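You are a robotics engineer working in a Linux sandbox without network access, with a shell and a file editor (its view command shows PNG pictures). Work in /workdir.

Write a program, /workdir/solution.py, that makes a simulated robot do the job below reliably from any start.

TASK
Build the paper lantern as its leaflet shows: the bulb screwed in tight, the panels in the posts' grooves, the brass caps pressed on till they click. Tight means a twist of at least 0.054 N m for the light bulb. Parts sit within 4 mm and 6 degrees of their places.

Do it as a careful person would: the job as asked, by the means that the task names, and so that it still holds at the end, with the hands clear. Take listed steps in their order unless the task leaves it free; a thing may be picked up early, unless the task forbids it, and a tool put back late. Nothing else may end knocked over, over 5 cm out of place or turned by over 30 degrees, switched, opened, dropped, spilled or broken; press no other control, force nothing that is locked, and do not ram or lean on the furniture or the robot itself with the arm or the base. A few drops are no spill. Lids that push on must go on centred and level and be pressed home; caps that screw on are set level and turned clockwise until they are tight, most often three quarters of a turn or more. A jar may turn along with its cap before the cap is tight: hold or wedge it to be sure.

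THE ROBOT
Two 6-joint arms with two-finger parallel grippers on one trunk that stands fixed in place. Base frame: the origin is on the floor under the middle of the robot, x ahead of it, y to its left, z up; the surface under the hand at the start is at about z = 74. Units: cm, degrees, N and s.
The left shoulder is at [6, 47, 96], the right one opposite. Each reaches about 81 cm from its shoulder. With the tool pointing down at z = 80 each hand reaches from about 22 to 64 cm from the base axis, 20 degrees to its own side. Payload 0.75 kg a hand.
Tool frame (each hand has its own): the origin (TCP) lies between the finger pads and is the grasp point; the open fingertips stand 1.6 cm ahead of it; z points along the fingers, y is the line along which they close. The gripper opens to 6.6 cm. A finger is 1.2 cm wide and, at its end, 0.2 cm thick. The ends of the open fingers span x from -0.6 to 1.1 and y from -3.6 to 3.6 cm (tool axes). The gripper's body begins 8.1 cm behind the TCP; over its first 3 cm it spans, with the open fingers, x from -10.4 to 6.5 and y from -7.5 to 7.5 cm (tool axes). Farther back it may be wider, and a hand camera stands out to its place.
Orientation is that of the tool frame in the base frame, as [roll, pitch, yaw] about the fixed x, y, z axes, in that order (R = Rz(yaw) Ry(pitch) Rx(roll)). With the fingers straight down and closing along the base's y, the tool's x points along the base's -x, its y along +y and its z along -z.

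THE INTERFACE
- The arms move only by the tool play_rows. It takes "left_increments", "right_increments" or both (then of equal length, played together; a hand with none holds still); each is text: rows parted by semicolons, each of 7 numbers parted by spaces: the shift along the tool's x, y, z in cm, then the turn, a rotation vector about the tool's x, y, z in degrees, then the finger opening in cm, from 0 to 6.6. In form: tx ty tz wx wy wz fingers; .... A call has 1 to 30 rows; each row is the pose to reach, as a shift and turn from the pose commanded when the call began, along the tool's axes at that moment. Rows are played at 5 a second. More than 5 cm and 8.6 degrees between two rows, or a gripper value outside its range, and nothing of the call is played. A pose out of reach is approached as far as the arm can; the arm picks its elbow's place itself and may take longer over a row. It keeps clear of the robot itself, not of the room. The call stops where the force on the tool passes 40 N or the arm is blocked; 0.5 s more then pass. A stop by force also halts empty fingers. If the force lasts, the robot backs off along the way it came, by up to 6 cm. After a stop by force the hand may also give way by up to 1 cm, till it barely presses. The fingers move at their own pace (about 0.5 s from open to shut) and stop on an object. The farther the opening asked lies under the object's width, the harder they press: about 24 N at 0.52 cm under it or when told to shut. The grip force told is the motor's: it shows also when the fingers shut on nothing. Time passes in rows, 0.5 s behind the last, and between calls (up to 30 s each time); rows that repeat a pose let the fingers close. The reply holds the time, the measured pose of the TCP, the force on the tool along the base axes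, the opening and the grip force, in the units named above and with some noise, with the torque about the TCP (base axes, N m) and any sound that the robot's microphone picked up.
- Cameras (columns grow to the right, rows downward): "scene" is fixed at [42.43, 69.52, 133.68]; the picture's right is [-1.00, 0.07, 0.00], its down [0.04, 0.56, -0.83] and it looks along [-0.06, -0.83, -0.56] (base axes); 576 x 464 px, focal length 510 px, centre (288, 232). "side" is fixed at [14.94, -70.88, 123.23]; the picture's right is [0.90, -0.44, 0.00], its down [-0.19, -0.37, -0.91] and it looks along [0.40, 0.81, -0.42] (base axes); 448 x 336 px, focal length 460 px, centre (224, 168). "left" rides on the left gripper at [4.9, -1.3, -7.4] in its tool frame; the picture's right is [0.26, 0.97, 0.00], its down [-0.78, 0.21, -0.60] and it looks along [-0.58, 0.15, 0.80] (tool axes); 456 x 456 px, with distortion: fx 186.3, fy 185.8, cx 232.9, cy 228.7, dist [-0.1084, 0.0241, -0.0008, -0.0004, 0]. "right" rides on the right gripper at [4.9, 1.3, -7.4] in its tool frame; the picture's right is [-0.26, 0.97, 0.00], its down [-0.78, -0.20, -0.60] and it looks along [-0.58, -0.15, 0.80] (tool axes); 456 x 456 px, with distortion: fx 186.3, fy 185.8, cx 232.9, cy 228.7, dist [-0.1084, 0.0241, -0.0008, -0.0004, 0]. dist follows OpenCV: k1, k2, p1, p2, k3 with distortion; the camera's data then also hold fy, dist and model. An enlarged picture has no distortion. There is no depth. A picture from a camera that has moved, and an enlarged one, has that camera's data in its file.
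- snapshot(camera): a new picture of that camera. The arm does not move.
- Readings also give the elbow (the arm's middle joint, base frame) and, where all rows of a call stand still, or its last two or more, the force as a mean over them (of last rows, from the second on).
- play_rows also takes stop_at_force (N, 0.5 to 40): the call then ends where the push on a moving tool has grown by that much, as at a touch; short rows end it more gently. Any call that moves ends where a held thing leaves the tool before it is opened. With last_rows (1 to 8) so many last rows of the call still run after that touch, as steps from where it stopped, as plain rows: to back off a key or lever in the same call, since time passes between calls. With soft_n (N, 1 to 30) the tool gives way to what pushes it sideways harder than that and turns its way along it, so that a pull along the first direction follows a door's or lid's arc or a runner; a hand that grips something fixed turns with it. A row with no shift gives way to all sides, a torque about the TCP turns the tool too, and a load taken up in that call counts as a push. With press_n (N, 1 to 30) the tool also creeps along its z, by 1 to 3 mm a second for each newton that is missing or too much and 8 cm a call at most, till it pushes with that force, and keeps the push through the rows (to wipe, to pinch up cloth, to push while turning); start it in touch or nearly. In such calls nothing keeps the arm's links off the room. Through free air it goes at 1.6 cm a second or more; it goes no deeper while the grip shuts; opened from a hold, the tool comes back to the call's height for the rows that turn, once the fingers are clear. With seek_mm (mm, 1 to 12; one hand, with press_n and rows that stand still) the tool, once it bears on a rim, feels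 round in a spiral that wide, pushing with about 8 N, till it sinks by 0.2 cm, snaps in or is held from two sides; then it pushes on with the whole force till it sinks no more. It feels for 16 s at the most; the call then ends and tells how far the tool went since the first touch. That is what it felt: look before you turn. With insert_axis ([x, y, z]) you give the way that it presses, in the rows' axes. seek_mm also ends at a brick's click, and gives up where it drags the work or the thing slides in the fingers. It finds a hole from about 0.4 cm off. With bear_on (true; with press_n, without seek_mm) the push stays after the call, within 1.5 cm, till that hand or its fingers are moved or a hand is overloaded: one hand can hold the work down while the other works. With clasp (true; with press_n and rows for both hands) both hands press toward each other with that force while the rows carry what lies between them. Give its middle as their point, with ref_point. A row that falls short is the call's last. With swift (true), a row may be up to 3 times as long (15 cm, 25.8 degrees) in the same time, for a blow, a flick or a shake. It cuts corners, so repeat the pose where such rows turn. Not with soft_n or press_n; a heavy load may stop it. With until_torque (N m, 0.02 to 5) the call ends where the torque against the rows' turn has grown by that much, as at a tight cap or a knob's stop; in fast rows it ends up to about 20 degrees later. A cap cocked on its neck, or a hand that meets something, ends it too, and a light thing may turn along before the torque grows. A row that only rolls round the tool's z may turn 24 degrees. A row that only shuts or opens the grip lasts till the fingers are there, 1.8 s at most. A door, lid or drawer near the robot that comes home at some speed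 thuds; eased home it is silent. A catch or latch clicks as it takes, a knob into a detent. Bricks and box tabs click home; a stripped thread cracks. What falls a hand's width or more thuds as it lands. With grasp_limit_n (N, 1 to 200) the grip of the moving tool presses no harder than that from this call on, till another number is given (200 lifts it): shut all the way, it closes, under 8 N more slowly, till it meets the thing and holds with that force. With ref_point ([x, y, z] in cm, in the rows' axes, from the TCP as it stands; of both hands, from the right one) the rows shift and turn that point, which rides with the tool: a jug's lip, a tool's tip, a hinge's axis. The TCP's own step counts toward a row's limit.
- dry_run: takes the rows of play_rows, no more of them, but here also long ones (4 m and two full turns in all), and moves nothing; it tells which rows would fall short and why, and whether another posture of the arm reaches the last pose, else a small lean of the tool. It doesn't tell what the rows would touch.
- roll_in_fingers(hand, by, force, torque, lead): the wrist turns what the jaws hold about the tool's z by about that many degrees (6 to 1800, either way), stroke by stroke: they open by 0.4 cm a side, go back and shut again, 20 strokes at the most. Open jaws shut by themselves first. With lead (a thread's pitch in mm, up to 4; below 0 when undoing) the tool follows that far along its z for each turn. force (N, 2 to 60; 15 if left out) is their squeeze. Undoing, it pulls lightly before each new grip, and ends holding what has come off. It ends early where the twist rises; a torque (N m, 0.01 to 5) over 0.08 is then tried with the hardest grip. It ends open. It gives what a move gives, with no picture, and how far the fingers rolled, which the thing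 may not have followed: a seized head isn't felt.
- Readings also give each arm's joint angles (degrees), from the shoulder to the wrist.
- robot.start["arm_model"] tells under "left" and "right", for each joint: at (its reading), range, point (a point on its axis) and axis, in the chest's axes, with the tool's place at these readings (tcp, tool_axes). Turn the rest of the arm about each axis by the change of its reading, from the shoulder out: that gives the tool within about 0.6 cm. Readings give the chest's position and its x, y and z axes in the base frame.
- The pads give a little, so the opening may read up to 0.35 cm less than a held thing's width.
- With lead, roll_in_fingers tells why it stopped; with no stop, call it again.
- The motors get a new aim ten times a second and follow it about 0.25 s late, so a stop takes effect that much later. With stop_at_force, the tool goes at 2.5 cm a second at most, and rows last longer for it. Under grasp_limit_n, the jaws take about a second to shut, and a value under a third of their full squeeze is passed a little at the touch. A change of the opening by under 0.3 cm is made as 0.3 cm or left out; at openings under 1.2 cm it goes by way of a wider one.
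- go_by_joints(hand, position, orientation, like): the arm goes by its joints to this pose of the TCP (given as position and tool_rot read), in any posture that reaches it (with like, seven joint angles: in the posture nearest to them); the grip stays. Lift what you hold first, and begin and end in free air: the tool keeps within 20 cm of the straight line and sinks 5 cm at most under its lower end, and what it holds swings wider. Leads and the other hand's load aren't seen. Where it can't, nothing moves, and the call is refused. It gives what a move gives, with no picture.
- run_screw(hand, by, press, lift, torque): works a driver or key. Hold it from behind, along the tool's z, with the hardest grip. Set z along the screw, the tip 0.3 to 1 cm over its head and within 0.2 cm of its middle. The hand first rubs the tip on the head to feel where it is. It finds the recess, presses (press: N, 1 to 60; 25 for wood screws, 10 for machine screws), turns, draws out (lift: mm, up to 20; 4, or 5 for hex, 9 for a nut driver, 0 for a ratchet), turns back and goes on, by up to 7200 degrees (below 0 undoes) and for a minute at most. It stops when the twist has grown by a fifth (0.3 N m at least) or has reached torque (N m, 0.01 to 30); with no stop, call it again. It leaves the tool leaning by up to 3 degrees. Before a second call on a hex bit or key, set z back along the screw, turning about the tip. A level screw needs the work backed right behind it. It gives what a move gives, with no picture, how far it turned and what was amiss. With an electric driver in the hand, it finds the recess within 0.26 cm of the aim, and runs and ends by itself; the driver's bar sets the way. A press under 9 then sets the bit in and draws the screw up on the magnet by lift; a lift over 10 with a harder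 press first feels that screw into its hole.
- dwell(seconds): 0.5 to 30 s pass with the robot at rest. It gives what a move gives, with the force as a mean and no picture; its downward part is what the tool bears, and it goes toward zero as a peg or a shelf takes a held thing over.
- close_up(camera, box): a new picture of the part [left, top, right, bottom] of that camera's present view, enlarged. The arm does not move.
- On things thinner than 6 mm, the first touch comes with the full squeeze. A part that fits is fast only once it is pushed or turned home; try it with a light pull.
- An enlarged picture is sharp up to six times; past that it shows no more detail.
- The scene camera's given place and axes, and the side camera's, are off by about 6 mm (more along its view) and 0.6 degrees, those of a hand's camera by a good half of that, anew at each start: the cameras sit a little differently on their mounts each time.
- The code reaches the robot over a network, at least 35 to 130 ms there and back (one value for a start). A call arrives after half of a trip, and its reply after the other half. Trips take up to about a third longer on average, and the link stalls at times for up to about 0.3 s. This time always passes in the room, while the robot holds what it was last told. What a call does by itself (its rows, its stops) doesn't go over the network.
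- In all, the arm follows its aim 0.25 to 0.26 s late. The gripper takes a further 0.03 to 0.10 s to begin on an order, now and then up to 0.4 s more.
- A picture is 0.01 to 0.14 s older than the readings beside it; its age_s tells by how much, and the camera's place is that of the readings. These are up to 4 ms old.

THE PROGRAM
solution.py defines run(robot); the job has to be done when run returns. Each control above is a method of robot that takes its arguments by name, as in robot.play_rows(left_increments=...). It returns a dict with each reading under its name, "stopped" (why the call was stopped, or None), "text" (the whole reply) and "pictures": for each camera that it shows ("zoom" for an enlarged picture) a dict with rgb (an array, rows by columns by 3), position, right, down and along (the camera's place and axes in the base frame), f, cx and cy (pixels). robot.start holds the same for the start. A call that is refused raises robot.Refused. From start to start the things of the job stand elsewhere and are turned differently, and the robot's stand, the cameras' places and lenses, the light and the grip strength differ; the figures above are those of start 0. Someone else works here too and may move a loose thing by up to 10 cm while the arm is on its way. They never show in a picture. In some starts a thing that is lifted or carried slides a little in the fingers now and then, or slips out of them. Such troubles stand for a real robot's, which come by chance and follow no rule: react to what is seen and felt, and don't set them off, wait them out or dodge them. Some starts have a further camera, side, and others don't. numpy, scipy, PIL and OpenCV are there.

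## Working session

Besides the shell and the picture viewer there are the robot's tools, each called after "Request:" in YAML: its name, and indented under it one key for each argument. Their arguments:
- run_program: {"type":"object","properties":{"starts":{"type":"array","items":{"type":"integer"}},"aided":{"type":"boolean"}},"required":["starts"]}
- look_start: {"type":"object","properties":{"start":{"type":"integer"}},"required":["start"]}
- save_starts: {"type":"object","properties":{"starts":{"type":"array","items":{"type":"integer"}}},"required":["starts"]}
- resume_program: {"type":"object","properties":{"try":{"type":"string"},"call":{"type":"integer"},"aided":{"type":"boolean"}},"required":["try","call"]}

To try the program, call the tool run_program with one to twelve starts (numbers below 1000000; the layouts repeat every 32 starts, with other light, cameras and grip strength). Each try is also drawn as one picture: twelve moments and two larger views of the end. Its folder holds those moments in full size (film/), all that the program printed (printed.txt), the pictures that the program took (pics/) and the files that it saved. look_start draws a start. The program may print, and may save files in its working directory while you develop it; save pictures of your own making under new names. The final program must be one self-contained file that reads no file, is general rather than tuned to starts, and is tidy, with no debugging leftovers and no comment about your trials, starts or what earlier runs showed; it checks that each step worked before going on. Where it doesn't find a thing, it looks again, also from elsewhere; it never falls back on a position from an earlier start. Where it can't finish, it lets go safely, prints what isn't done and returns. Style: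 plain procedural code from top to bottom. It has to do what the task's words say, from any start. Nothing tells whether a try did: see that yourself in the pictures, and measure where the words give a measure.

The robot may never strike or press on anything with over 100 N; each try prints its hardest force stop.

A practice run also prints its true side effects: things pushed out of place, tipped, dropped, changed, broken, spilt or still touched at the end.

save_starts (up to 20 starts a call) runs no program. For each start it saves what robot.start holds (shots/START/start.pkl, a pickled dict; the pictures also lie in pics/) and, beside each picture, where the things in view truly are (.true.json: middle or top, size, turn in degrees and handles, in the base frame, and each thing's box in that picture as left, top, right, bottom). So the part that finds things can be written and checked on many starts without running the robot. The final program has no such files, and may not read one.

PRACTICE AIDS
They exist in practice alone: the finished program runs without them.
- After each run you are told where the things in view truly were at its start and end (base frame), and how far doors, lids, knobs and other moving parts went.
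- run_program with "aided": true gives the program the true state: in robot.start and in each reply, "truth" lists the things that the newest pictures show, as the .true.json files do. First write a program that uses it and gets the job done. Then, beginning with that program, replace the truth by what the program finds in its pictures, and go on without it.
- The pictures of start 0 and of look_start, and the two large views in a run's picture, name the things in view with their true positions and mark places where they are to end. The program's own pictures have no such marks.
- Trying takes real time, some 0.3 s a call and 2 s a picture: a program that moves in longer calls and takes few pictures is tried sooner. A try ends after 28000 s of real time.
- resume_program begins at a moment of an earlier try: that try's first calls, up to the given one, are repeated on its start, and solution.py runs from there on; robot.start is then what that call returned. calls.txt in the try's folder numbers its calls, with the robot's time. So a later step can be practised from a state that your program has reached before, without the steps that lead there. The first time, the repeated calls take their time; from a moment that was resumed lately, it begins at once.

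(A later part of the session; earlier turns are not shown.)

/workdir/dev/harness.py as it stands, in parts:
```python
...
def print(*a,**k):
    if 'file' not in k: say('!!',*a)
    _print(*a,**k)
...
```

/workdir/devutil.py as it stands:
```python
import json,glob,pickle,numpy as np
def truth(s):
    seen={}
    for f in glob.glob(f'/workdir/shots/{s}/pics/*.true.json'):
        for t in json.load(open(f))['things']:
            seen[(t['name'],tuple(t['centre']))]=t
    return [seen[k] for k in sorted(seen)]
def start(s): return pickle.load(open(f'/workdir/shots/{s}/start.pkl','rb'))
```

```bash
cd /workdir && cat src/d_* && cat dev/harness.py dev/s_full.py
```

```text
# ---------------------------------------------------------------- where things are: one Kalman filter for all
# Each frame (a shoulder, a camera, a part) has a pose on its parent and six places in the covariance.
# A hand's frame follows from its joints: their readings, a fixed offset and a small passing slack.

SLACK = 0.1 * DEG
JOINT_OFFSETS = DEG * np.array([1.2, 1.0, 0.8, 3.5, 1.5, 1.5])
PICTURE_DOUBT = np.diag([0.008 ** 2] * 3 + [(0.04 * DEG) ** 2] * 3)


def doubt(shifts, turns_deg, axes=np.eye(4)):
    """A covariance of a twist, from standard deviations along and about the given axes."""
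    sizes = np.r_[np.ones(3) * shifts, np.ones(3) * turns_deg * DEG]
    return adjoint(axes) @ np.diag(sizes ** 2) @ adjoint(axes).T


def slot(cell, name):
    first = 6 * cell["slots"].setdefault(name, len(cell["slots"]))
    return slice(first, first + 6)


def set_doubt(cell, name, covariance):
    place = slot(cell, name)
    cell["doubt"][place, :] = cell["doubt"][:, place] = 0
    cell["doubt"][place, place] = covariance


def loosen(cell, name, covariance):
    cell["doubt"][slot(cell, name), slot(cell, name)] += covariance


def set_frame(cell, name, pose, covariance, parent=None):
    cell["poses"][name], cell["parents"][name] = pose, parent
    cell["lost"].pop(name, None)
    set_doubt(cell, name, covariance)


def turn_frame(cell, name, angle):
    """Gives a frame new axes, turned about its z."""
    place, carry = slot(cell, name), adjoint(turn_z(-angle))
    cell["poses"][name] = cell["poses"][name] @ turn_z(angle)
    cell["doubt"][place, :] = carry @ cell["doubt"][place, :]
    cell["doubt"][:, place] = cell["doubt"][:, place] @ carry.T


def lose(cell, name):
    """Notes that a part has to be sought. One that has left a hand is put out of the way, under that spot."""
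    if cell["parents"][name] in HANDS:
        set_frame(cell, name, shift(*pose_of(cell, name)[:2, 3], 0), doubt(1, 1))
    cell["lost"][name] = np.r_[pose_of(cell, name)[:2, 3], TABLE]


def copy_of(cell):
    """A cell that can be changed without changing this one."""
    return dict(cell, doubt=cell["doubt"].copy(), arms={hand: dict(cell["arms"][hand]) for hand in HANDS},
                **{key: dict(cell[key]) for key in ("poses", "parents", "slots", "angles", "lost", "unread")})


def parts(cell, *kinds):
    return [name for name in cell["poses"] if kind_of(name) in (kinds or SHAPES)]


def joints(cell, hand):
    return cell["arms"][hand]["read"] + cell["angles"][hand + " offsets"] + cell["angles"][hand + " slack"]


def shoulder(cell, hand):
    return cell["poses"][hand + " shoulder"]


def pose_of(cell, name):
    if name is None:
        return np.eye(4)
    if name in HANDS:
        return forward(shoulder(cell, name), joints(cell, name))
    return pose_of(cell, cell["parents"][name]) @ cell["poses"][name]


def sensitivity(cell, name):
    """How the frame moves, as a twist in the base frame, with each entry of the filter."""
    if name is None:
        return np.zeros((6, len(cell["doubt"])))
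    if name in HANDS:
        result = sensitivity(cell, name + " shoulder")
        twists = joint_twists(link_poses(shoulder(cell, name), joints(cell, name)))
        result[:, slot(cell, name + " offsets")] = result[:, slot(cell, name + " slack")] = twists
        return result
    result = sensitivity(cell, cell["parents"][name])
    result[:, slot(cell, name)] += adjoint(pose_of(cell, name))
    return result


def relation(cell, seen_from, name):
    """The pose of one frame in the axes of another, and its sensitivity as a twist in its own axes."""
    pose = pose_of(cell, name)
    rows = adjoint(inverse(pose)) @ (sensitivity(cell, name) - sensitivity(cell, seen_from))
    return inverse(pose_of(cell, seen_from)) @ pose, rows


def point_doubt(cell, seen_from, name, points):
    """The largest standard deviation of any of the points on one frame against another frame."""
    rows = relation(cell, seen_from, name)[1]
    spread = rows @ cell["doubt"] @ rows.T
    levers = [adjoint(shift(*-np.array(point, float)))[:3] for point in points]
    return np.sqrt(max(np.linalg.eigvalsh(lever @ spread @ lever.T)[-1] for lever in levers))


def absorb(cell, rows, spread, information, twist=np.zeros(6)):
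    """Takes in what was learned about a relation: its likeliest twist, and the information gained on it."""
    gain = cell["doubt"] @ rows.T @ np.linalg.inv(spread)
    cell["doubt"] -= gain @ (spread - np.linalg.inv(np.linalg.inv(spread) + information)) @ gain.T
    step = gain @ twist
    cell["doubt"] = (cell["doubt"] + cell["doubt"].T) / 2 + np.diag((0.04 * step) ** 2)
    if twist.any():
        for name in cell["poses"]:
            cell["poses"][name] = cell["poses"][name] @ from_twist(step[slot(cell, name)])
        for name in cell["angles"]:
            cell["angles"][name] = cell["angles"][name] + step[slot(cell, name)]


def set_reading(cell, hand, read):
    """New joint readings. The farther a joint has turned, the less is known of its slack."""
    arm, place = cell["arms"][hand], slot(cell, hand + " slack")
    kept = np.exp(-np.abs(read - arm["read"]) / (15 * DEG))
    arm["read"] = read
    cell["angles"][hand + " slack"] = cell["angles"][hand + " slack"] * kept
    cell["doubt"][place, :] *= kept[:, None]
    cell["doubt"][:, place] *= kept
    loosen(cell, hand + " slack", np.diag((1 - kept ** 2) * SLACK ** 2))


def read_pose(reply, hand):
    roll, pitch, yaw = np.array(reply[hand + "_tool_rot"]) * DEG
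    return shift(*reply[hand + "_position"]) @ turn_z(yaw) @ turn_y(pitch) @ turn_x(roll)


def note(cell, reply):
    """Takes the readings from a reply of the robot."""
    for hand in HANDS:
        set_reading(cell, hand, posture(SHOULDER[hand], read_pose(reply, hand)))
        cell["arms"][hand].update(width=reply[hand + "_width"], force=np.array(reply[hand + "_force"]))
    cell["snaps"] += any(word in line for line in reply["text"].splitlines() if line.startswith("heard")
                         for word in ("snap", "click"))
    return reply


def given_pose(picture):
    pose = shift(*picture["position"])
    left, _, right = np.linalg.svd(np.c_[picture["right"], picture["down"], picture["along"]])
    pose[:3, :3] = left @ right
    return pose


def make_view(camera, picture):
    return {"camera": camera, "rgb": picture["rgb"], "dist": picture.get("dist"),
            "focal": np.array([picture["f"], picture.get("fy", picture["f"])]),
            "centre": np.array([picture["cx"], picture["cy"]]) - 0.5, "size": np.array(picture["rgb"].shape[1::-1])}


def start_cell(robot):
    cell = {"robot": robot, "doubt": np.zeros((216, 216)), "slots": {}, "poses": {}, "parents": {}, "angles": {},
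            "arms": {}, "lenses": {}, "scenery": [], "ceiling": [], "reserved": [], "lost": {},
            "unread": {}, "tried": [], "taken from": {}, "fitted": {}, "snaps": 0, "random": np.random.default_rng(1)}
    for hand in HANDS:
        read = posture(SHOULDER[hand], read_pose(robot.start, hand))
        cell["arms"][hand] = {"read": read, "aim": read, "opening": 6.6, "holds": None, "lift": 0}
        set_frame(cell, hand + " shoulder", SHOULDER[hand], doubt(0.45, 0.6))
        for name, sizes in ((" offsets", JOINT_OFFSETS), (" slack", np.full(6, SLACK))):
            cell["angles"][hand + name] = np.zeros(6)
            set_doubt(cell, hand + name, np.diag(sizes ** 2))
    for name, picture in robot.start["pictures"].items():
        camera = name + " camera"
        cell["lenses"][camera] = make_view(camera, picture)
        if name in HANDS:
            mount = inverse(read_pose(robot.start, name)) @ given_pose(picture)
            set_frame(cell, camera, mount, doubt((0.35, 0.35, 0.6), 0.35), name)
        else:
            set_frame(cell, camera, given_pose(picture), doubt((0.6, 0.6, 1.3), 0.6))
    note(cell, robot.start)
    return cell
import re,traceback
DEV={'n':0,'t':0,'log':None,'views':0,'t0':time.time(),'last':None,'cell':None}
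def say(*a):
    if DEV['log'] is None: DEV['log']=open('log.txt','w');os.makedirs('views',exist_ok=True)
    print('[%d %.0fs]'%(DEV['n'],DEV['t']),*[('%.2f'%x if isinstance(x,float) else x) for x in a],file=DEV['log'],flush=True)
class Proxy:
    def __init__(s,robot): s.r=robot;s.start=robot.start;s.Refused=robot.Refused
    def __getattr__(s,k):
        def call(**kw):
            try: r=getattr(s.r,k)(**kw)
            except s.Refused as e: say('REFUSED',k,str(e)[:300]);raise
            DEV['n']+=1;DEV['t']=r.get('time_s',DEV['t']);DEV['last']=r
            if k not in('close_up','snapshot'): DEV.setdefault('calls',[]).append((DEV['n'],k,kw,{a:b for a,b in r.items() if a not in('pictures','text','truth')}))
            extra=[l for l in r['text'].splitlines() if not re.match(r'(stops so far|time_s|left_|right_|chest|left joints|right joints|left joints allow)',l) and l.strip() and 'joints allow' not in l]
            if k not in('close_up','snapshot') and (r['stopped'] or extra): say('   reply',k,(' | '.join(extra) or r['stopped'])[:300])
            return r
        return call
def bare(cell): return dict(copy_of(cell),robot=None,lenses={k:{a:b for a,b in v.items() if a in('camera','dist','focal','centre','size')} for k,v in cell['lenses'].items()})
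def checkpoint(cell,label):
    pickle.dump((DEV['n'],label,bare(cell)),open('cp_%04d.pkl'%DEV['n'],'wb'));say('CHECKPOINT',label)
def restore(robot,path):
    n,label,cell=pickle.load(open(path,'rb'));DEV['n']=n;cell['robot']=robot;note(cell,robot.start)
    for h in HANDS:
        a=cell['arms'][h];a.setdefault('lift',0)
        if 'goal' not in a: a['goal']=joints(cell,h);a['trim']=np.zeros(6)
    return cell
_take_view=take_view
def take_view(cell,camera,points):
    v=_take_view(cell,camera,points);v['id']=DEV['n'];v['fits']=[]
    if DEV['log'] is None: say('')
    c=bare(cell);c['doubt']=c['doubt'].astype(np.float32) if 0 else c['doubt'][:6*len(c['slots']),:6*len(c['slots'])]
    pickle.dump((c,v),open('views/%04d.pkl'%v['id'],'wb'));Image.fromarray(v['rgb']).save('views/%04d.jpg'%v['id'],quality=88);return v
_match_shape=match_shape
def match_shape(view,shape,pose,spread,screens=()):
    f=_match_shape(view,shape,pose,spread,screens);DEV.setdefault('fits',[]).append((pose,f));return f
_measure=measure
def measure(cell,view,name,leeway=None,**k):
    DEV['fits']=[];q=_measure(cell,view,name,leeway,**k);F=DEV['fits'];wide=bool(q and len(F)>1 and F[1][1] and F[1][1]['quality']==q);pose,f=F[int(wide)]
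    if 'id' in view:
        if f:
            say('   see',view['id'],view['camera'].split()[0],name,'q%.2f n%d s%.0f'%(f['quality'],f['count'],f['surprise']),('WIDER' if wide else '') if q else 'REJECTED',f['twist'][:3],(f['twist'][3:]/DEG).round(1))
            view['fits'].append((pose@from_twist(f['twist']),f));Image.fromarray(draw(view,view['fits'])).save('views/%04d.jpg'%view['id'],quality=88)
        else: say('   see',view['id'],view['camera'].split()[0],name,'hidden')
    return q
def Q(q): return {k:v and round(float(v),2) for k,v in q.items()}
def brief(T): return '%s yaw %.1f tilt %.1f'%(T[:3,3],heading(T[:3,0] if abs(T[2,2])>.7 else T[:3,2])/DEG,np.arccos(np.clip(T[2,2],-1,1))/DEG)
def guarded(f):
    def run(robot):
        try: f(Proxy(robot))
        except Exception: say(traceback.format_exc());print(traceback.format_exc()[-700:])
        pickle.dump(DEV.get('calls'),open('calls.pkl','wb'))
        say('END real %.0fs cpu %.0fs'%(time.time()-DEV['t0'],time.process_time()))
    return run
import sys;sys.path.insert(0,'/workdir')
from devutil import truth as saved_truth,start as saved_start
def which_start(robot):
    for s in range(32):
        if os.path.exists(f'/workdir/shots/{s}') and np.allclose(saved_start(s)['pictures']['scene']['position'],robot.start['pictures']['scene']['position'],atol=.02): return s

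def lean_of(T): return 'lean %d az %d'%(round(np.arccos(min(1,-T[2,2]))/DEG*(1 if T[2,0]<=0 else -1)),round(heading(T[:3,2])/DEG))
def rel(cell,name,place):
    t=to_twist(inverse(place)@pose_of(cell,name));return 'mm %s deg %s'%((t[:3]*10).round(1),(t[3:]/DEG).round(1))
def photo(cell,camera,points,r=1): return take_view(cell,camera+' camera',round_about(points,r))

def traced(name,show=None,after=None):
    f=globals()[name]
    def g(cell,*a,**k):
        if show: say(name,*show(cell,*a,**k))
        r=f(cell,*a,**k)
        if after: say('  ->',name,*after(r,cell,*a,**k))
        return r
    g.__name__=name;globals()[name]=g
def held(cell,h): return cell['arms'][h]['holds']
traced('pick_up',lambda c,h,n,g,*a:(h,n,lean_of(pose_of(c,n)@GRIPS[kind_of(n)]['taken'][g]),'at',GRIPS[kind_of(n)]['held'][g][:3,3],brief(pose_of(c,n))),lambda r,c,h,*a:('width',c['arms'][h]['width']))
traced('put_down',lambda c,h,p:(h,brief(p)))
traced('let_go',lambda c,h,*a:(h,held(c,h),brief(pose_of(c,held(c,h))),lean_of(pose_of(c,h))))
traced('hover',None,lambda r,c,h,p,*a,**k:(rel(c,held(c,h),p),))
traced('ease_in',None,lambda r,c,h,*s,**k:(rel(c,held(c,h),s[-1][0]),'F',s[-1][1],'read',c['arms'][h]['force']))
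traced('line_up',None,lambda r,c,h,onto,pts,*a,**k:(onto,'sd %.3f'%point_doubt(c,onto,held(c,h),pts),rel(c,held(c,h),pose_of(c,onto))))
traced('in_grooves',None,lambda r,c,h,side:(r,[apply(inverse(pose_of(c,c['fitted']['post',k%4])),apply(pose_of(c,held(c,h)),PANEL_FEET))[:,:2].round(2).tolist() for k in (side,side+1)]))
traced('examine',None,lambda r,c,cam,n,g,spot:(cam,n,spot[:2],r,brief(pose_of(c,n)) if r else ''))
traced('choose_site',None,lambda r,c:(brief(r),'cpu %.0f'%time.process_time()))
traced('is_seated',None,lambda r,c,n,k:(n,k,r,rel(c,n,seat(c,GOALS[kind_of(n)][k][0])) if n in c['poses'] else ''))
traced('calibrate',None,lambda r,c,h,*a:(h,c['angles'][h+' offsets']/DEG,'sd',np.sqrt(np.diag(c['doubt'])[slot(c,h+' offsets')])/DEG))
traced('note_grooves',None,lambda r,c,v,n:(n,c['unread'].get(n,'read yaw %.0f'%(heading(pose_of(c,n)[:3,0])/DEG))))
traced('slide_base',lambda c,p:(brief(p[0]),'->',brief(p[-1])),lambda r,c,p:(brief(pose_of(c,'base')),))
traced('locate_racks',None,lambda r,c:(brief(pose_of(c,'racks')),))
traced('lose',lambda c,n:(n,))
traced('travel',None,None)
_persist=persist
def persist(cell,step,*a):
    say('=====',step.__name__,*[x if isinstance(x,str) else '' for x in a]);r=_persist(cell,step,*a)
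    if step.__name__ in('fit_next','set_base','screw_bulb','press_cap'): checkpoint(cell,step.__name__+' '+str(len(cell['fitted'])))
    return r
_print=print
def print(*a,**k):
    if 'file' not in k: say('!!',*a)
    _print(*a,**k)
def layout_of(cell):
    b=pose_of(cell,'base')[:2,3];r=pose_of(cell,'racks')[:2,3]
    d={s:true_parts(saved_truth(s)) for s in range(32) if os.path.exists(f'/workdir/shots/{s}')}
    s=min(d,key=lambda s:np.linalg.norm(d[s]['base'][:2,3]-b)+np.linalg.norm(d[s]['post 1'][:2,3]+(0,7.8)-r)+abs(wrap(heading(d[s]['base'][:3,0])-heading(pose_of(cell,'base')[:3,0]),np.pi/2))*10)
    return s,d[s]
def compare(cell):
    s,P=layout_of(cell);out=['layout %d'%s]
    for n in KIT:
        if n not in cell['poses']: out.append(n+' MISSING');continue
        T=pose_of(cell,n);k=kind_of(n);m=lambda T:corners_of_shape(SHAPES[k],T).mean(0)
        U=min((P[o] for o in P if kind_of(o)==k),key=lambda U:np.linalg.norm(m(U)-m(T)));ax=2 if k in LYING else 0
        e=np.linalg.norm((m(U)-m(T))[:2]);a=wrap(heading(T[:3,ax])-heading(U[:3,ax]),{'base':np.pi/2,'frame':np.pi,'panel':np.pi}.get(k,2*np.pi))/DEG
        out.append('%s %.1f/%.0f%s'%(n.replace(' ',''),e,a,'<<<' if e>1.2 or abs(a)>8 else ''))
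    say('COMPARE',*out)
_survey=survey
def survey(cell):
    try: _survey(cell)
    finally:
        if 'base' in cell['poses'] and 'racks' in cell['poses']: compare(cell)
    checkpoint(cell,'surveyed')
run=guarded(run)
```

```bash
cd /workdir && ./lg 026_start3 see | awk -F'[][ ]' '$2>=490 && $2<=595' | cut -c1-170
```

```text
[490 898s]   -> hover mm [-0.6  1.  -0.2] deg [0.  0.2 0. ]
[491 899s]   -> ease_in mm [-0.2  0.3  0.7] deg [ 0.  -0.  -0.2] F [0. 0. 0.] read [0.5 1.5 2.4]
[492 900s]   -> ease_in mm [ 1.5 -0.2  1.1] deg [-0.3 -0.5 -0.1] F [-0. -0. -2.] read [4.6 6.  9.8]
[493 900s]    see 493 scene base q0.69 n182 s0  [ 0.03 -0.   -0.01] [-0.  -0.   0.1]
[493 900s]    see 493 scene frame q0.84 n522 s1  [-0.04  0.07 -0.06] [ 0.4  0.5 -0.1]
[493 900s]   -> line_up base sd 0.074 mm [ -0.    0.2 163.4] deg [ 0.2  0.1 89.6]
[493 900s] let_go right frame [40.35  1.74 90.27] yaw 73.3 tilt 0.2 lean 30 az 72
[496 904s]    see 496 scene base q0.67 n177 s0  [ 0.   -0.01 -0.01] [-0. -0.  0.]
[496 904s]    see 496 scene frame q0.85 n619 s1  [-0.16  0.05 -0.01] [ 0.2 -0.1 -0.1]
[496 904s]   -> is_seated frame 0 True mm [-0.5 -1.5 -0.1] deg [ 0.2  0.  89.9]
[496 904s] CHECKPOINT fit_next 10
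[496 904s] ===== fit_next cap
[496 904s] pick_up right cap 2 lean 38 az -28 at [-0.92  0.    1.68] [ 43.   -18.08  74.85] yaw 151.9 tilt 87.6
[498 913s]    see 498 right cap 2 q0.85 n172 s11  [-0.06  0.01  0.16] [-1.   1.9  0.4]
[504 920s]    see 504 scene cap 2 q0.55 n53 s1  [ 0.03  0.05 -0.  ] [ 1.3 -2.2 -0.2]
[504 920s]   -> line_up None sd 0.167 mm [ 429.7 -180.   792.7] deg [-108.6   27.   113.9]
[504 920s]   -> pick_up width 1.58
[507 928s]    see 507 right frame q0.81 n78 s2  [-0.04 -0.01 -0.02] [-0.2 -0.2  0.1]
[507 928s]    see 507 right cap 2 q0.57 n19 s0  [ 0.05 -0.02 -0.06] [-0.4 -0.  -0.2]
[508 928s]    see 508 left frame q0.72 n398 s13  [ 0.01 -0.31  0.08] [ 0.3 -0.1 -0.1]
[508 928s]    see 508 left cap 2 q0.84 n33 s4  [-0.05  0.05 -0.06] [ 0.8  1.  -0. ]
[508 928s]   -> line_up frame sd 0.048 mm [ 56.6 -51.9  37.9] deg [ 0.1  1.5 14.7]
[510 931s]   -> hover mm [ 0.3  0.3 -0.1] deg [ 0.4  0.2 -0.2]
[511 932s]   -> ease_in mm [-0.3 -0.2 -3. ] deg [-0.3  0.5  0.4] F [-0.  -0.  -1.5] read [1.9 2.9 4.3]
[512 932s]    see 512 left frame q0.74 n382 s1  [0.01 0.   0.  ] [ 0.1 -0.   0.2]
[512 932s]    see 512 left cap 2 q0.76 n33 s1  [-0.    0.03 -0.03] [ 0.9  1.4 -0.1]
[512 932s]   -> line_up frame sd 0.096 mm [ 53.8 -54.5  11.9] deg [-0.1  2.4 15.3]
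[512 932s] let_go right cap 2 [47.14  5.11 91.4 ] yaw 89.0 tilt 2.2 lean -48 az 88
[515 936s]    see 515 right base q0.67 n94 s1  [ 0.06  0.01 -0.03] [-0.1  0.  -0.6]
[515 936s]    see 515 right cap 2 q0.67 n88 s2  [ 0.04 -0.11  0.08] [ 0.7 -0.3 -0.1]
[515 936s]   -> is_seated cap 2 0 True mm [ 0.9 -1.3  2.9] deg [  0.7   0.5 105.4]
[515 936s] CHECKPOINT fit_next 11
[515 936s] ===== press_cap cap 2
[518 946s]    see 518 left cap 2 q0.88 n180 s3  [0.07 0.17 0.08] [-0.6 -0.   0.4]
[522 951s]   -> ease_in mm [ 0.1  1.1 -0.6] deg [ 0.6  0.3 -0.2] F [-0. -0. -4.] read [ 0.1 -0.7  9.9]
[523 952s]   -> ease_in mm [-0.2  3.2 -0.4] deg [ 0.8  0.5 -0. ] F [-0. -0. -7.] read [-3.9  5.5  9.7]
[524 953s]   -> ease_in mm [-0.6  4.9 -0.4] deg [1.4 0.6 0.2] F [ -0.  -0. -10.] read [-4.6  6.   9.8]
[525 954s]   -> ease_in mm [-1.7  7.4 -0.6] deg [2.1 0.9 0.5] F [ -0.  -0. -13.] read [-1.8  2.8 15.1]
[526 955s]    reply play_rows heard: snap
[526 955s]   -> ease_in mm [-0.9  8.9 -1.7] deg [2.9 0.9 0.4] F [ -0.  -0. -16.] read [-5.3  7.  16.4]
[527 956s]   -> ease_in mm [-0.6  3.1  0.3] deg [ 0.6  0.1 -0. ] F [-0. -0. -2.] read [  8.  -10.1   1.7]
[527 956s] let_go left cap 2 [46.77  5.33 91.35] yaw 89.1 tilt 0.5 lean 20 az -17
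[529 959s] CHECKPOINT press_cap 11
[529 959s] ===== fit_next cap
[529 959s] pick_up right cap 3 lean 42 az 150 at [-0.92  0.    1.68] [ 34.98 -12.22  74.85] yaw -30.0 tilt 91.8
[531 966s]    see 531 right cap 3 q0.79 n179 s6  [-0.05  0.02  0.14] [-1.1 -2.  -0.1]
[536 971s]    see 536 right cap 3 q0.82 n98 s1  [-0.06 -0.07  0.01] [-2.   2.2  0.1]
[536 971s]   -> line_up None sd 0.104 mm [ 348.9 -123.8  792.9] deg [ 21.5  90.2 -20.3]
[536 971s]   -> pick_up width 1.58
[540 987s]    see 540 right frame q0.64 n589 s5  [ 0.19 -0.    0.06] [-0.   0.3 -0.4]
[540 987s]    see 540 right cap 3 q0.80 n37 s0  [ 0.    0.   -0.01] [ 0.4 -0.1  0. ]
[541 987s]    see 541 scene frame q0.83 n904 s5  [-0.08 -0.03 -0.01] [-0.1 -0.  -0.2]
[541 987s]    see 541 scene cap 3 q0.65 n31 s6  [ 0.12  0.08 -0.09] [ 1.2 -1.9  0.4]
[541 987s]   -> line_up frame sd 0.030 mm [-53.4 -53.5  38.6] deg [ 1.7 -1.6 15.3]
[542 988s]   -> hover mm [ 0.1  0.4 -0.8] deg [0.1 0.  0.1]
[543 990s]   -> ease_in mm [-1.7  2.  -3.6] deg [-0.   0.8  0.3] F [-0.  -0.  -1.5] read [-1.2 -0.7  4.7]
[544 990s]    see 544 right frame q0.60 n642 s1  [-0.06  0.01  0.04] [-0.1 -0.1 -0.5]
[544 990s]    see 544 right cap 3 q0.69 n28 s0  [-0.03 -0.   -0.01] [ 0.   0.3 -0.1]
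[544 990s]   -> line_up frame sd 0.091 mm [-55.8 -53.6  11. ] deg [-0.3  1.3 15.4]
[544 990s] let_go right cap 3 [43.78 -5.35 91.36] yaw 88.4 tilt 1.4 lean -49 az 88
[547 993s]    see 547 right base q0.80 n269 s2  [-0.01  0.15  0.04] [0.1 0.  0.8]
[547 993s]    see 547 right cap 3 q0.71 n137 s4  [ 0.05 -0.13  0.03] [ 0.2 -0.7 -0. ]
[547 993s]   -> is_seated cap 3 3 True mm [ 0.1 -2.7  2.1] deg [  0.8  -0.2 104.1]
[547 993s] CHECKPOINT fit_next 12
[547 993s] ===== press_cap cap 3
[550 1000s]    see 550 right cap 3 q0.80 n176 s2  [0.07 0.01 0.08] [-0.5  0.  -0.2]
[554 1005s]   -> ease_in mm [-0.5  0.4 -0. ] deg [-0.1  0.2 -0. ] F [-0. -0. -4.] read [-0.9 -0.7  7.5]
[555 1006s]   -> ease_in mm [-0.8  1.7 -0.2] deg [ 0.1  0.2 -0.1] F [-0. -0. -7.] read [-0.9 -1.9  9.8]
[556 1007s]   -> ease_in mm [-0.5  2.6 -0.1] deg [ 0.6  0.3 -0. ] F [ -0.  -0. -10.] read [-5.4 -7.2 11.9]
[557 1008s]   -> ease_in mm [-0.9  3.4 -2.2] deg [ 0.8  0.4 -0. ] F [ -0.  -0. -13.] read [ 3.1  3.3 17.5]
[558 1008s]    reply play_rows heard: snap
[558 1008s]   -> ease_in mm [-2.3  3.8 -5.6] deg [ 1.2  0.8 -0.1] F [ -0.  -0. -16.] read [-5.9 -5.6 15.1]
[559 1010s]   -> ease_in mm [-0.8  1.1 -3.2] deg [ 0.3  0.5 -0.2] F [-0. -0. -2.] read [ 9.8 11.2  1.7]
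[559 1010s] let_go right cap 3 [43.89 -5.27 90.96] yaw 87.5 tilt 0.3 lean 10 az 41
[561 1013s] CHECKPOINT press_cap 12
[561 1013s] ===== fit_next cap
[561 1013s] pick_up right cap 4 lean -40 az -150 at [-0.53  0.    2.14] [ 37.68 -27.27  74.85] yaw 0.3 tilt 90.6
[563 1022s]    see 563 right cap 4 q0.73 n166 s1  [-0.04  0.1   0.03] [-0.   0.   0.1]
[568 1028s]    see 568 right cap 4 q0.95 n101 s0  [-0.03 -0.01 -0.04] [-0.3  0.2  0.2]
[568 1028s]   -> line_up None sd 0.106 mm [ 377.4 -278.6  793.5] deg [-24.   88.9  24.2]
[568 1028s]   -> pick_up width 1.58
[570 1035s]    see 570 right frame q0.68 n481 s1  [ 0.12 -0.15  0.02] [ 0.1 -0.   0.5]
[570 1035s]    see 570 right cap 4 q0.80 n35 s2  [-0.06 -0.    0.02] [ 0.3  3.7 -0.3]
[570 1035s]   -> line_up frame sd 0.081 mm [-53.9  57.1  39. ] deg [  2.    3.5 -59.8]
[571 1037s]   -> hover mm [0.2 0.1 0.6] deg [0.1 0.3 0. ]
[572 1038s]   -> ease_in mm [-1.8 -0.1 -3.2] deg [ 0.2  0.6 -0.4] F [-0.  -0.  -1.5] read [0.5 1.7 5.1]
[573 1038s]    see 573 right frame q0.69 n329 s1  [ 0.04  0.04 -0.  ] [ 0.1 -0.  -0. ]
[573 1038s]    see 573 right cap 4 q0.82 n32 s0  [ 0.02 -0.01 -0.  ] [ 0.2  1.1 -0.2]
[573 1038s]   -> line_up frame sd 0.100 mm [-55.8  55.3  11.7] deg [  1.    1.3 -60. ]
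[573 1038s] let_go right cap 4 [33.54 -2.09 91.45] yaw 13.4 tilt 1.7 lean 53 az 14
[576 1041s]    see 576 right base q0.81 n156 s2  [ 0.08 -0.1  -0.09] [-0.1 -0.  -0.6]
[576 1041s]    see 576 right cap 4 q0.69 n54 s1  [ 0.01 -0.04 -0.03] [ 0.2  2.1 -0. ]
[576 1041s]   -> is_seated cap 4 2 True mm [ 0.5 -1.4  2.5] deg [-0.4  2.1 30.6]
[576 1041s] CHECKPOINT fit_next 13
[576 1041s] ===== press_cap cap 4
[578 1046s]    see 578 right cap 4 q0.89 n172 s2  [-0.06 -0.01 -0.01] [-0.1 -2.2  0.2]
[582 1051s]   -> ease_in mm [-0.4  0.3 -0.1] deg [-0.2 -0.1 -0.1] F [-0. -0. -4.] read [-0.3 -0.6  8.3]
[583 1052s]   -> ease_in mm [-0.8  0.6 -0.2] deg [-0.2 -0.2 -0. ] F [-0. -0. -7.] read [ 0.2  1.3 11.7]
[584 1052s]   -> ease_in mm [-1.1 -0.1 -0.6] deg [-0.3  0.1 -0. ] F [ -0.  -0. -10.] read [-2.7 -3.6 15.3]
[585 1053s]   -> ease_in mm [-0.5 -0.1 -2.9] deg [-0.4  0.2 -0. ] F [ -0.  -0. -13.] read [-4.1 -7.1 12.5]
[586 1054s]   -> ease_in mm [-1.  -0.5 -7.2] deg [-0.6  0.4 -0.2] F [ -0.  -0. -16.] read [ 4.5  6.8 17.7]
[587 1055s]   -> ease_in mm [-1.4 -1.  -7.2] deg [-0.6  0.4 -0.2] F [ -0.  -0. -19.] read [-1.4 -2.2 16.7]
[588 1056s]   -> ease_in mm [-2.  -1.5 -7.1] deg [-0.7  0.5 -0.1] F [ -0.  -0. -22.] read [-0.2 -0.7 19.2]
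[589 1057s]   -> ease_in mm [-2.4 -1.6 -7.1] deg [-0.9  0.6 -0.1] F [ -0.  -0. -25.] read [-4.8 -7.5 20.8]
[590 1058s]   -> ease_in mm [-3.1 -1.8 -7.4] deg [-0.9  0.6 -0. ] F [ -0.  -0. -28.] read [ 1.6  2.  26. ]
[591 1058s]   -> ease_in mm [-4.1 -2.1 -7.4] deg [-1.   0.8  0.2] F [ -0.  -0. -32.] read [ -7.3 -10.2  26.2]
[592 1060s]   -> ease_in mm [ 0.7  1.5 -1.5] deg [-0.1  0.1 -0. ] F [-0. -0. -2.] read [ 1.2  3.5 -2.5]
[592 1060s] let_go right cap 4 [33.66 -1.87 91.1 ] yaw 14.3 tilt 0.4 lean 1 az -46
[594 1063s] !! Trouble: cap 4 has not clicked.
```

```bash
cd /workdir && cat src/b_* && ls runs/026_start3 | head -30 && cat runs/026_start3/printed.txt | tail -5
```

```text
# ---------------------------------------------------------------- the shapes of the parts
# A shape has lines (two ends and the normals of the two faces that meet there), perhaps the profile
# of a turned body, and boxes (low and high corner) that it fills. Each part stands on its z = 0.

CORNERS = np.array([(1, 1), (-1, 1), (-1, -1), (1, -1)])
PITCH = 5.44
BASE_TOP, HOLE_FLOOR, SOCKET_TOP = 2.8, 0.8, 4.78
POST_SHOULDER, POST_TIP = 15.48, 17.6
PANEL_HALF, PANEL_HEIGHT = 4.9, 13.4
PLATE, HANDLE_LOW, HANDLE_TOP = 1.0, 3.22, 4.63
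POST_TOP = HOLE_FLOOR + POST_SHOULDER
SLOTS = {**{f"post {k + 1}": shift(0, y, 0) for k, y in enumerate((-7.8, -2.6, 2.6, 7.8))},
         **{f"panel {k + 1}": flat_pose(x, 4.5, np.pi / 2, 0.4) for k, x in enumerate((12, 16, 20, 24))}}


def outline(points, normal):
    points = np.array(points, float)
    return [(start, end, normal, normal) for start, end in zip(points, np.roll(points, -1, 0))]


def circle(x, y, z, radius, normal=Z):
    angles = np.arange(20) * np.pi / 10
    return outline([(x + 1.008 * radius * np.cos(a), y + 1.008 * radius * np.sin(a), z) for a in angles], normal)


def prism(points, low, high):
    """The edges of an upright prism whose cross-section runs anticlockwise."""
    points = np.c_[points, np.zeros(len(points))]
    ends = np.roll(points, -1, 0)
    normals = unit(np.cross(ends - points, Z))
    lines = []
    for start, end, normal, before in zip(points, ends, normals, np.roll(normals, 1, 0)):
        lines.append((start + high * Z, end + high * Z, normal, Z))
        lines.append((start + low * Z, end + low * Z, normal, -Z))
        if np.cross(before, normal)[2] > 0:
            lines.append((start + low * Z, start + high * Z, before, normal))
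    return lines


def block(x, y, low, high):
    return (-x, -y, low), (x, y, high)


def make_shape(lines, solid, profile=None, more_boxes=()):
    return {"lines": np.array(lines, float).reshape(-1, 4, 3), "solid": np.array(solid, float).reshape(-1, 2, 3),
            "profile": None if profile is None else np.array(profile, float),
            "boxes": np.array(list(solid) + list(more_boxes), float).reshape(-1, 2, 3)}


def base_shape():
    lines = prism(7.0 * CORNERS, 0.035, 2.71) + circle(0, 0, SOCKET_TOP, 0.935)
    for corner in CORNERS:
        lines += outline(np.c_[PITCH * corner + 0.84 * CORNERS, [BASE_TOP] * 4], Z)
    socket = [(1.59, BASE_TOP), (1.59, SOCKET_TOP - 0.05), (0.9, SOCKET_TOP - 0.05)]
    return make_shape(lines, [block(7, 7, 0, BASE_TOP - 0.03)], socket, [block(1.5, 1.5, BASE_TOP, SOCKET_TOP)])


def post_shape(grooved=True):
    """The grooves face the post's own +x and +y."""
    half = [(0.8, -0.8)] + grooved * [(0.8, -0.303), (0.4, -0.303), (0.4, 0.303), (0.8, 0.303)]
    section = half + [(0.8, 0.8)] + [(y, x) for x, y in half[::-1]] + [(-0.8, -0.8)]
    pin = [(0.355, POST_SHOULDER), (0.355, 17.1), (0.164, POST_TIP), (0, POST_TIP)]
    return make_shape(prism(section, 0, POST_SHOULDER), [block(0.8, 0.8, 0, POST_SHOULDER)], pin,
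                      [block(0.33, 0.33, POST_SHOULDER, POST_TIP)])


def panel_shape():
    """The panel's own x runs along its width."""
    lines = prism(CORNERS * (PANEL_HALF, 0.25), 0, PANEL_HEIGHT)
    window = np.array([(4.23 * a, 0, PANEL_HEIGHT / 2 + 6.02 * b) for a, b in CORNERS])
    for start, end in zip(window, np.roll(window, -1, 0)):
        inward = unit(np.cross(end - start, Y))
        lines.append((start, end, inward, inward))
    lines += outline(window + 0.25 * Y, Y) + outline(window - 0.25 * Y, -Y)
    return make_shape(lines, [], None, [block(PANEL_HALF, 0.25, 0, PANEL_HEIGHT)])


def frame_shape():
    """The handle runs along the frame's own x."""
    lines = prism(6.7 * CORNERS, 0, PLATE) + prism(4.125 * CORNERS[::-1], 0, PLATE)
    lines += prism(CORNERS * (5.74, 0.61), HANDLE_LOW, HANDLE_TOP)
    boxes = [block(5.74, 0.61, HANDLE_LOW, HANDLE_TOP)]
    for a, b in CORNERS:
        lines += circle(PITCH * a, PITCH * b, PLATE, 0.425) + circle(PITCH * a, PITCH * b, 0, 0.425, -Z)
    for low, high in ((4.125, 6.7), (-6.7, -4.125)):
        boxes += [((low, -6.7, 0), (high, 6.7, PLATE)), ((-6.7, low, 0), (6.7, high, PLATE)),
                  ((0.9 * (low + high) / 2 - 0.6, -0.5, PLATE), (0.9 * (low + high) / 2 + 0.6, 0.5, HANDLE_LOW))]
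    return make_shape(lines, boxes)


def racks_shape():
    """The racks of the posts and the panels. They are known by the outlines of what stands in them."""
    lines, solid = [], []
    for name, place in SLOTS.items():
        half, top = ((0.8, 0.8), POST_SHOULDER) if "post" in name else ((0.25, PANEL_HALF), PANEL_HEIGHT + 0.4)
        lines += prism(place[:2, 3] + CORNERS * half, 2.2, top)
        solid.append((np.r_[place[:2, 3] - half, 0], np.r_[place[:2, 3] + half, top]))
    wood = [block(2.05, 10.6, 0, 2.2), ((9.9, -1, 0), (26.1, 10, 0.4)), ((10.8, 0.5, 0.4), (25.2, 8.5, 2.5))]
    return dict(make_shape(lines, solid), boxes=np.array(wood))


def cap_shape():
    profile = [(0, 0), (0.76, 0), (0.85, 0.09), (0.85, 1.19), (0.6, 1.39), (0.85, 1.85), (0.62, 2.34), (0.05, 2.71),
               (0, 2.71)]
    return make_shape(circle(0, 0, 0, 0.49, -Z), [], profile, [block(0.8, 0.8, 0, 2.6)])


def bulb_shape():
    profile = [(0, 0), (0.3, 0.07), (0.62, 0.3), (0.78, 0.55), (0.78, 1.76), (1.14, 1.76), (1.29, 2.3), (1.47, 3.63),
               (1.74, 4.87), (1.74, 5.84), (1.25, 6.9), (0.45, 7.33), (0, 7.38)]
    return make_shape([], [], profile, [block(0.75, 0.75, 0, 1.76), block(1.35, 1.35, 1.76, 3.6),
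                                        block(1.65, 1.65, 3.6, 7.2)])


SHAPES = {"base": base_shape(), "post": post_shape(), "panel": panel_shape(), "frame": frame_shape(),
          "cap": cap_shape(), "bulb": bulb_shape(), "racks": racks_shape()}
PLAIN_POST = post_shape(False)
GROOVE_LINE = make_shape([((0.8, 0, 2.5), (0.8, 0, POST_SHOULDER - 0.3), X, X)], [])


def kind_of(name):
    return name.rstrip("0123456789 ")


def shape_of(name):
    return SHAPES[kind_of(name)]


# ---------------------------------------------------------------- the shape of an arm

FINGER_TIP = 1.55
HAND_BODY = np.array([((-2.5, -7.5, -11.2), (3.2, 7.5, -8.1)), ((-3, -3, -18), (3.5, 3, -11.2)),
                      ((-10.8, -2.6, -15), (-2.5, 2.6, -9))])
CAMERA_STALK = np.array([((3.2, 0.1, -10), (6.3, 2.5, -6.3))])
ARM_LINKS = {1: [((-2.5, -3.5, 0), (2.5, 3.5, 30)), ((-2.5, -3.5, 27), (9, 3.5, 33))],
             2: [((-2.6, -3.3, 0), (2.6, 3.3, 30))], 4: [((-2.8, -3, -2.5), (2.8, 3, 4))]}


def mirrored(boxes):
    return np.sort(boxes * (1, -1, 1), axis=1)


def finger_bodies(tool, opening, slices=(0, 0.5, 1.2, 2.4, 4.2, 9.7)):
    """Both fingers as steps: they widen and thicken from the tip back."""
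    finger = np.array([((-0.3 - 0.31 * taper, 0, FINGER_TIP - back),
                        (0.9 + 0.34 * taper, 0.2 + 0.33 * taper, FINGER_TIP - front))
                       for front, back, taper in zip(slices, slices[1:], np.minimum(slices[1:], 6.6))])
    return [(tool @ shift(0, opening / 2, 0), finger), (tool @ shift(0, -opening / 2, 0), mirrored(finger))]


def body_boxes(hand):
    return np.concatenate([HAND_BODY, CAMERA_STALK if hand == "right" else mirrored(CAMERA_STALK)])


def arm_bodies(hand, links, opening):
    """The arm as bodies: each a pose with the boxes that it carries."""
    return ([(links[k], np.array(boxes, float)) for k, boxes in ARM_LINKS.items()]
            + [(links[6], body_boxes(hand))] + finger_bodies(links[6], opening))
calls.pkl
calls.txt
cp_0078.pkl
cp_0186.pkl
cp_0204.pkl
cp_0272.pkl
cp_0294.pkl
cp_0315.pkl
cp_0338.pkl
cp_0374.pkl
cp_0398.pkl
cp_0422.pkl
cp_0449.pkl
cp_0475.pkl
cp_0496.pkl
cp_0515.pkl
cp_0529.pkl
cp_0547.pkl
cp_0561.pkl
cp_0576.pkl
film
film.png
log.txt
pics
printed.txt
solution.py
views
Trouble: cap 4 has not clicked.
Trouble: cap 4 has not clicked.
Trouble: cap 4 has not clicked.
Stopped: a step has failed again and again.
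Not done: cap.
```

```bash
cd /workdir && ./vw 026_start3 3 420 550 578 596 614 632 651 && ls runs/026_start3/views | tail -12
```

```text
Traceback (most recent call last):
  File "/workdir/./vw", line 10, in <module>
    else: im=np.array(Image.open(glob.glob(f'/workdir/runs/{run}*/views/{n:04d}.jpg')[0]))
                                 ~~~~~~~~~~~~~~~~~~~~~~~~~~~~~~~~~~~~~~~~~~~~~~~~~~~~^^^
IndexError: list index out of range
```

```bash
cd /workdir && ./lg 026_start3 see | awk -F'[][ ]' '$2>=592' | grep see | cut -c1-170; ls runs/026_start3/views | tail -12; ls runs/026_start3/film
```

```text
[596 1067s]    see 596 right cap 4 q0.84 n171 s1  [ 0.06 -0.05 -0.04] [ 0.1 -2.2  0. ]
[614 1088s]    see 614 right cap 4 q0.88 n173 s1  [-0.01 -0.01  0.01] [ 0.2 -2.1  0.3]
[633 1115s]    see 633 right cap 4 q0.84 n173 s1  [-0.05  0.07 -0.02] [-0.1 -2.  -0.2]
[652 1143s]    see 652 right cap 4 q0.81 n176 s1  [ 0.08 -0.05  0.02] [ 0.3 -2.   0.1]
0576.jpg
0576.pkl
0578.jpg
0578.pkl
0596.jpg
0596.pkl
0614.jpg
0614.pkl
0633.jpg
0633.pkl
0652.jpg
0652.pkl
00_0s.png
01_44s.png
02_73s.png
03_119s.png
04_212s.png
05_265s.png
06_373s.png
07_463s.png
08_648s.png
09_896s.png
10_1000s.png
11_1168s.png
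```

```bash
cd /workdir && ./vw 026_start3 3 420 550 578 652 && python3 -c "
from PIL import Image
a=Image.open('/tmp/m.png');b=Image.open('runs/026_start3/film/11_1168s.png');print(a.size,b.size)
c=Image.new('RGB',(max(a.width,b.width),a.height+b.height));c.paste(a,(0,0));c.paste(b,(0,a.height));c.save('/tmp/m.png')"
```

```text
(1260, 420) (640, 400)
```

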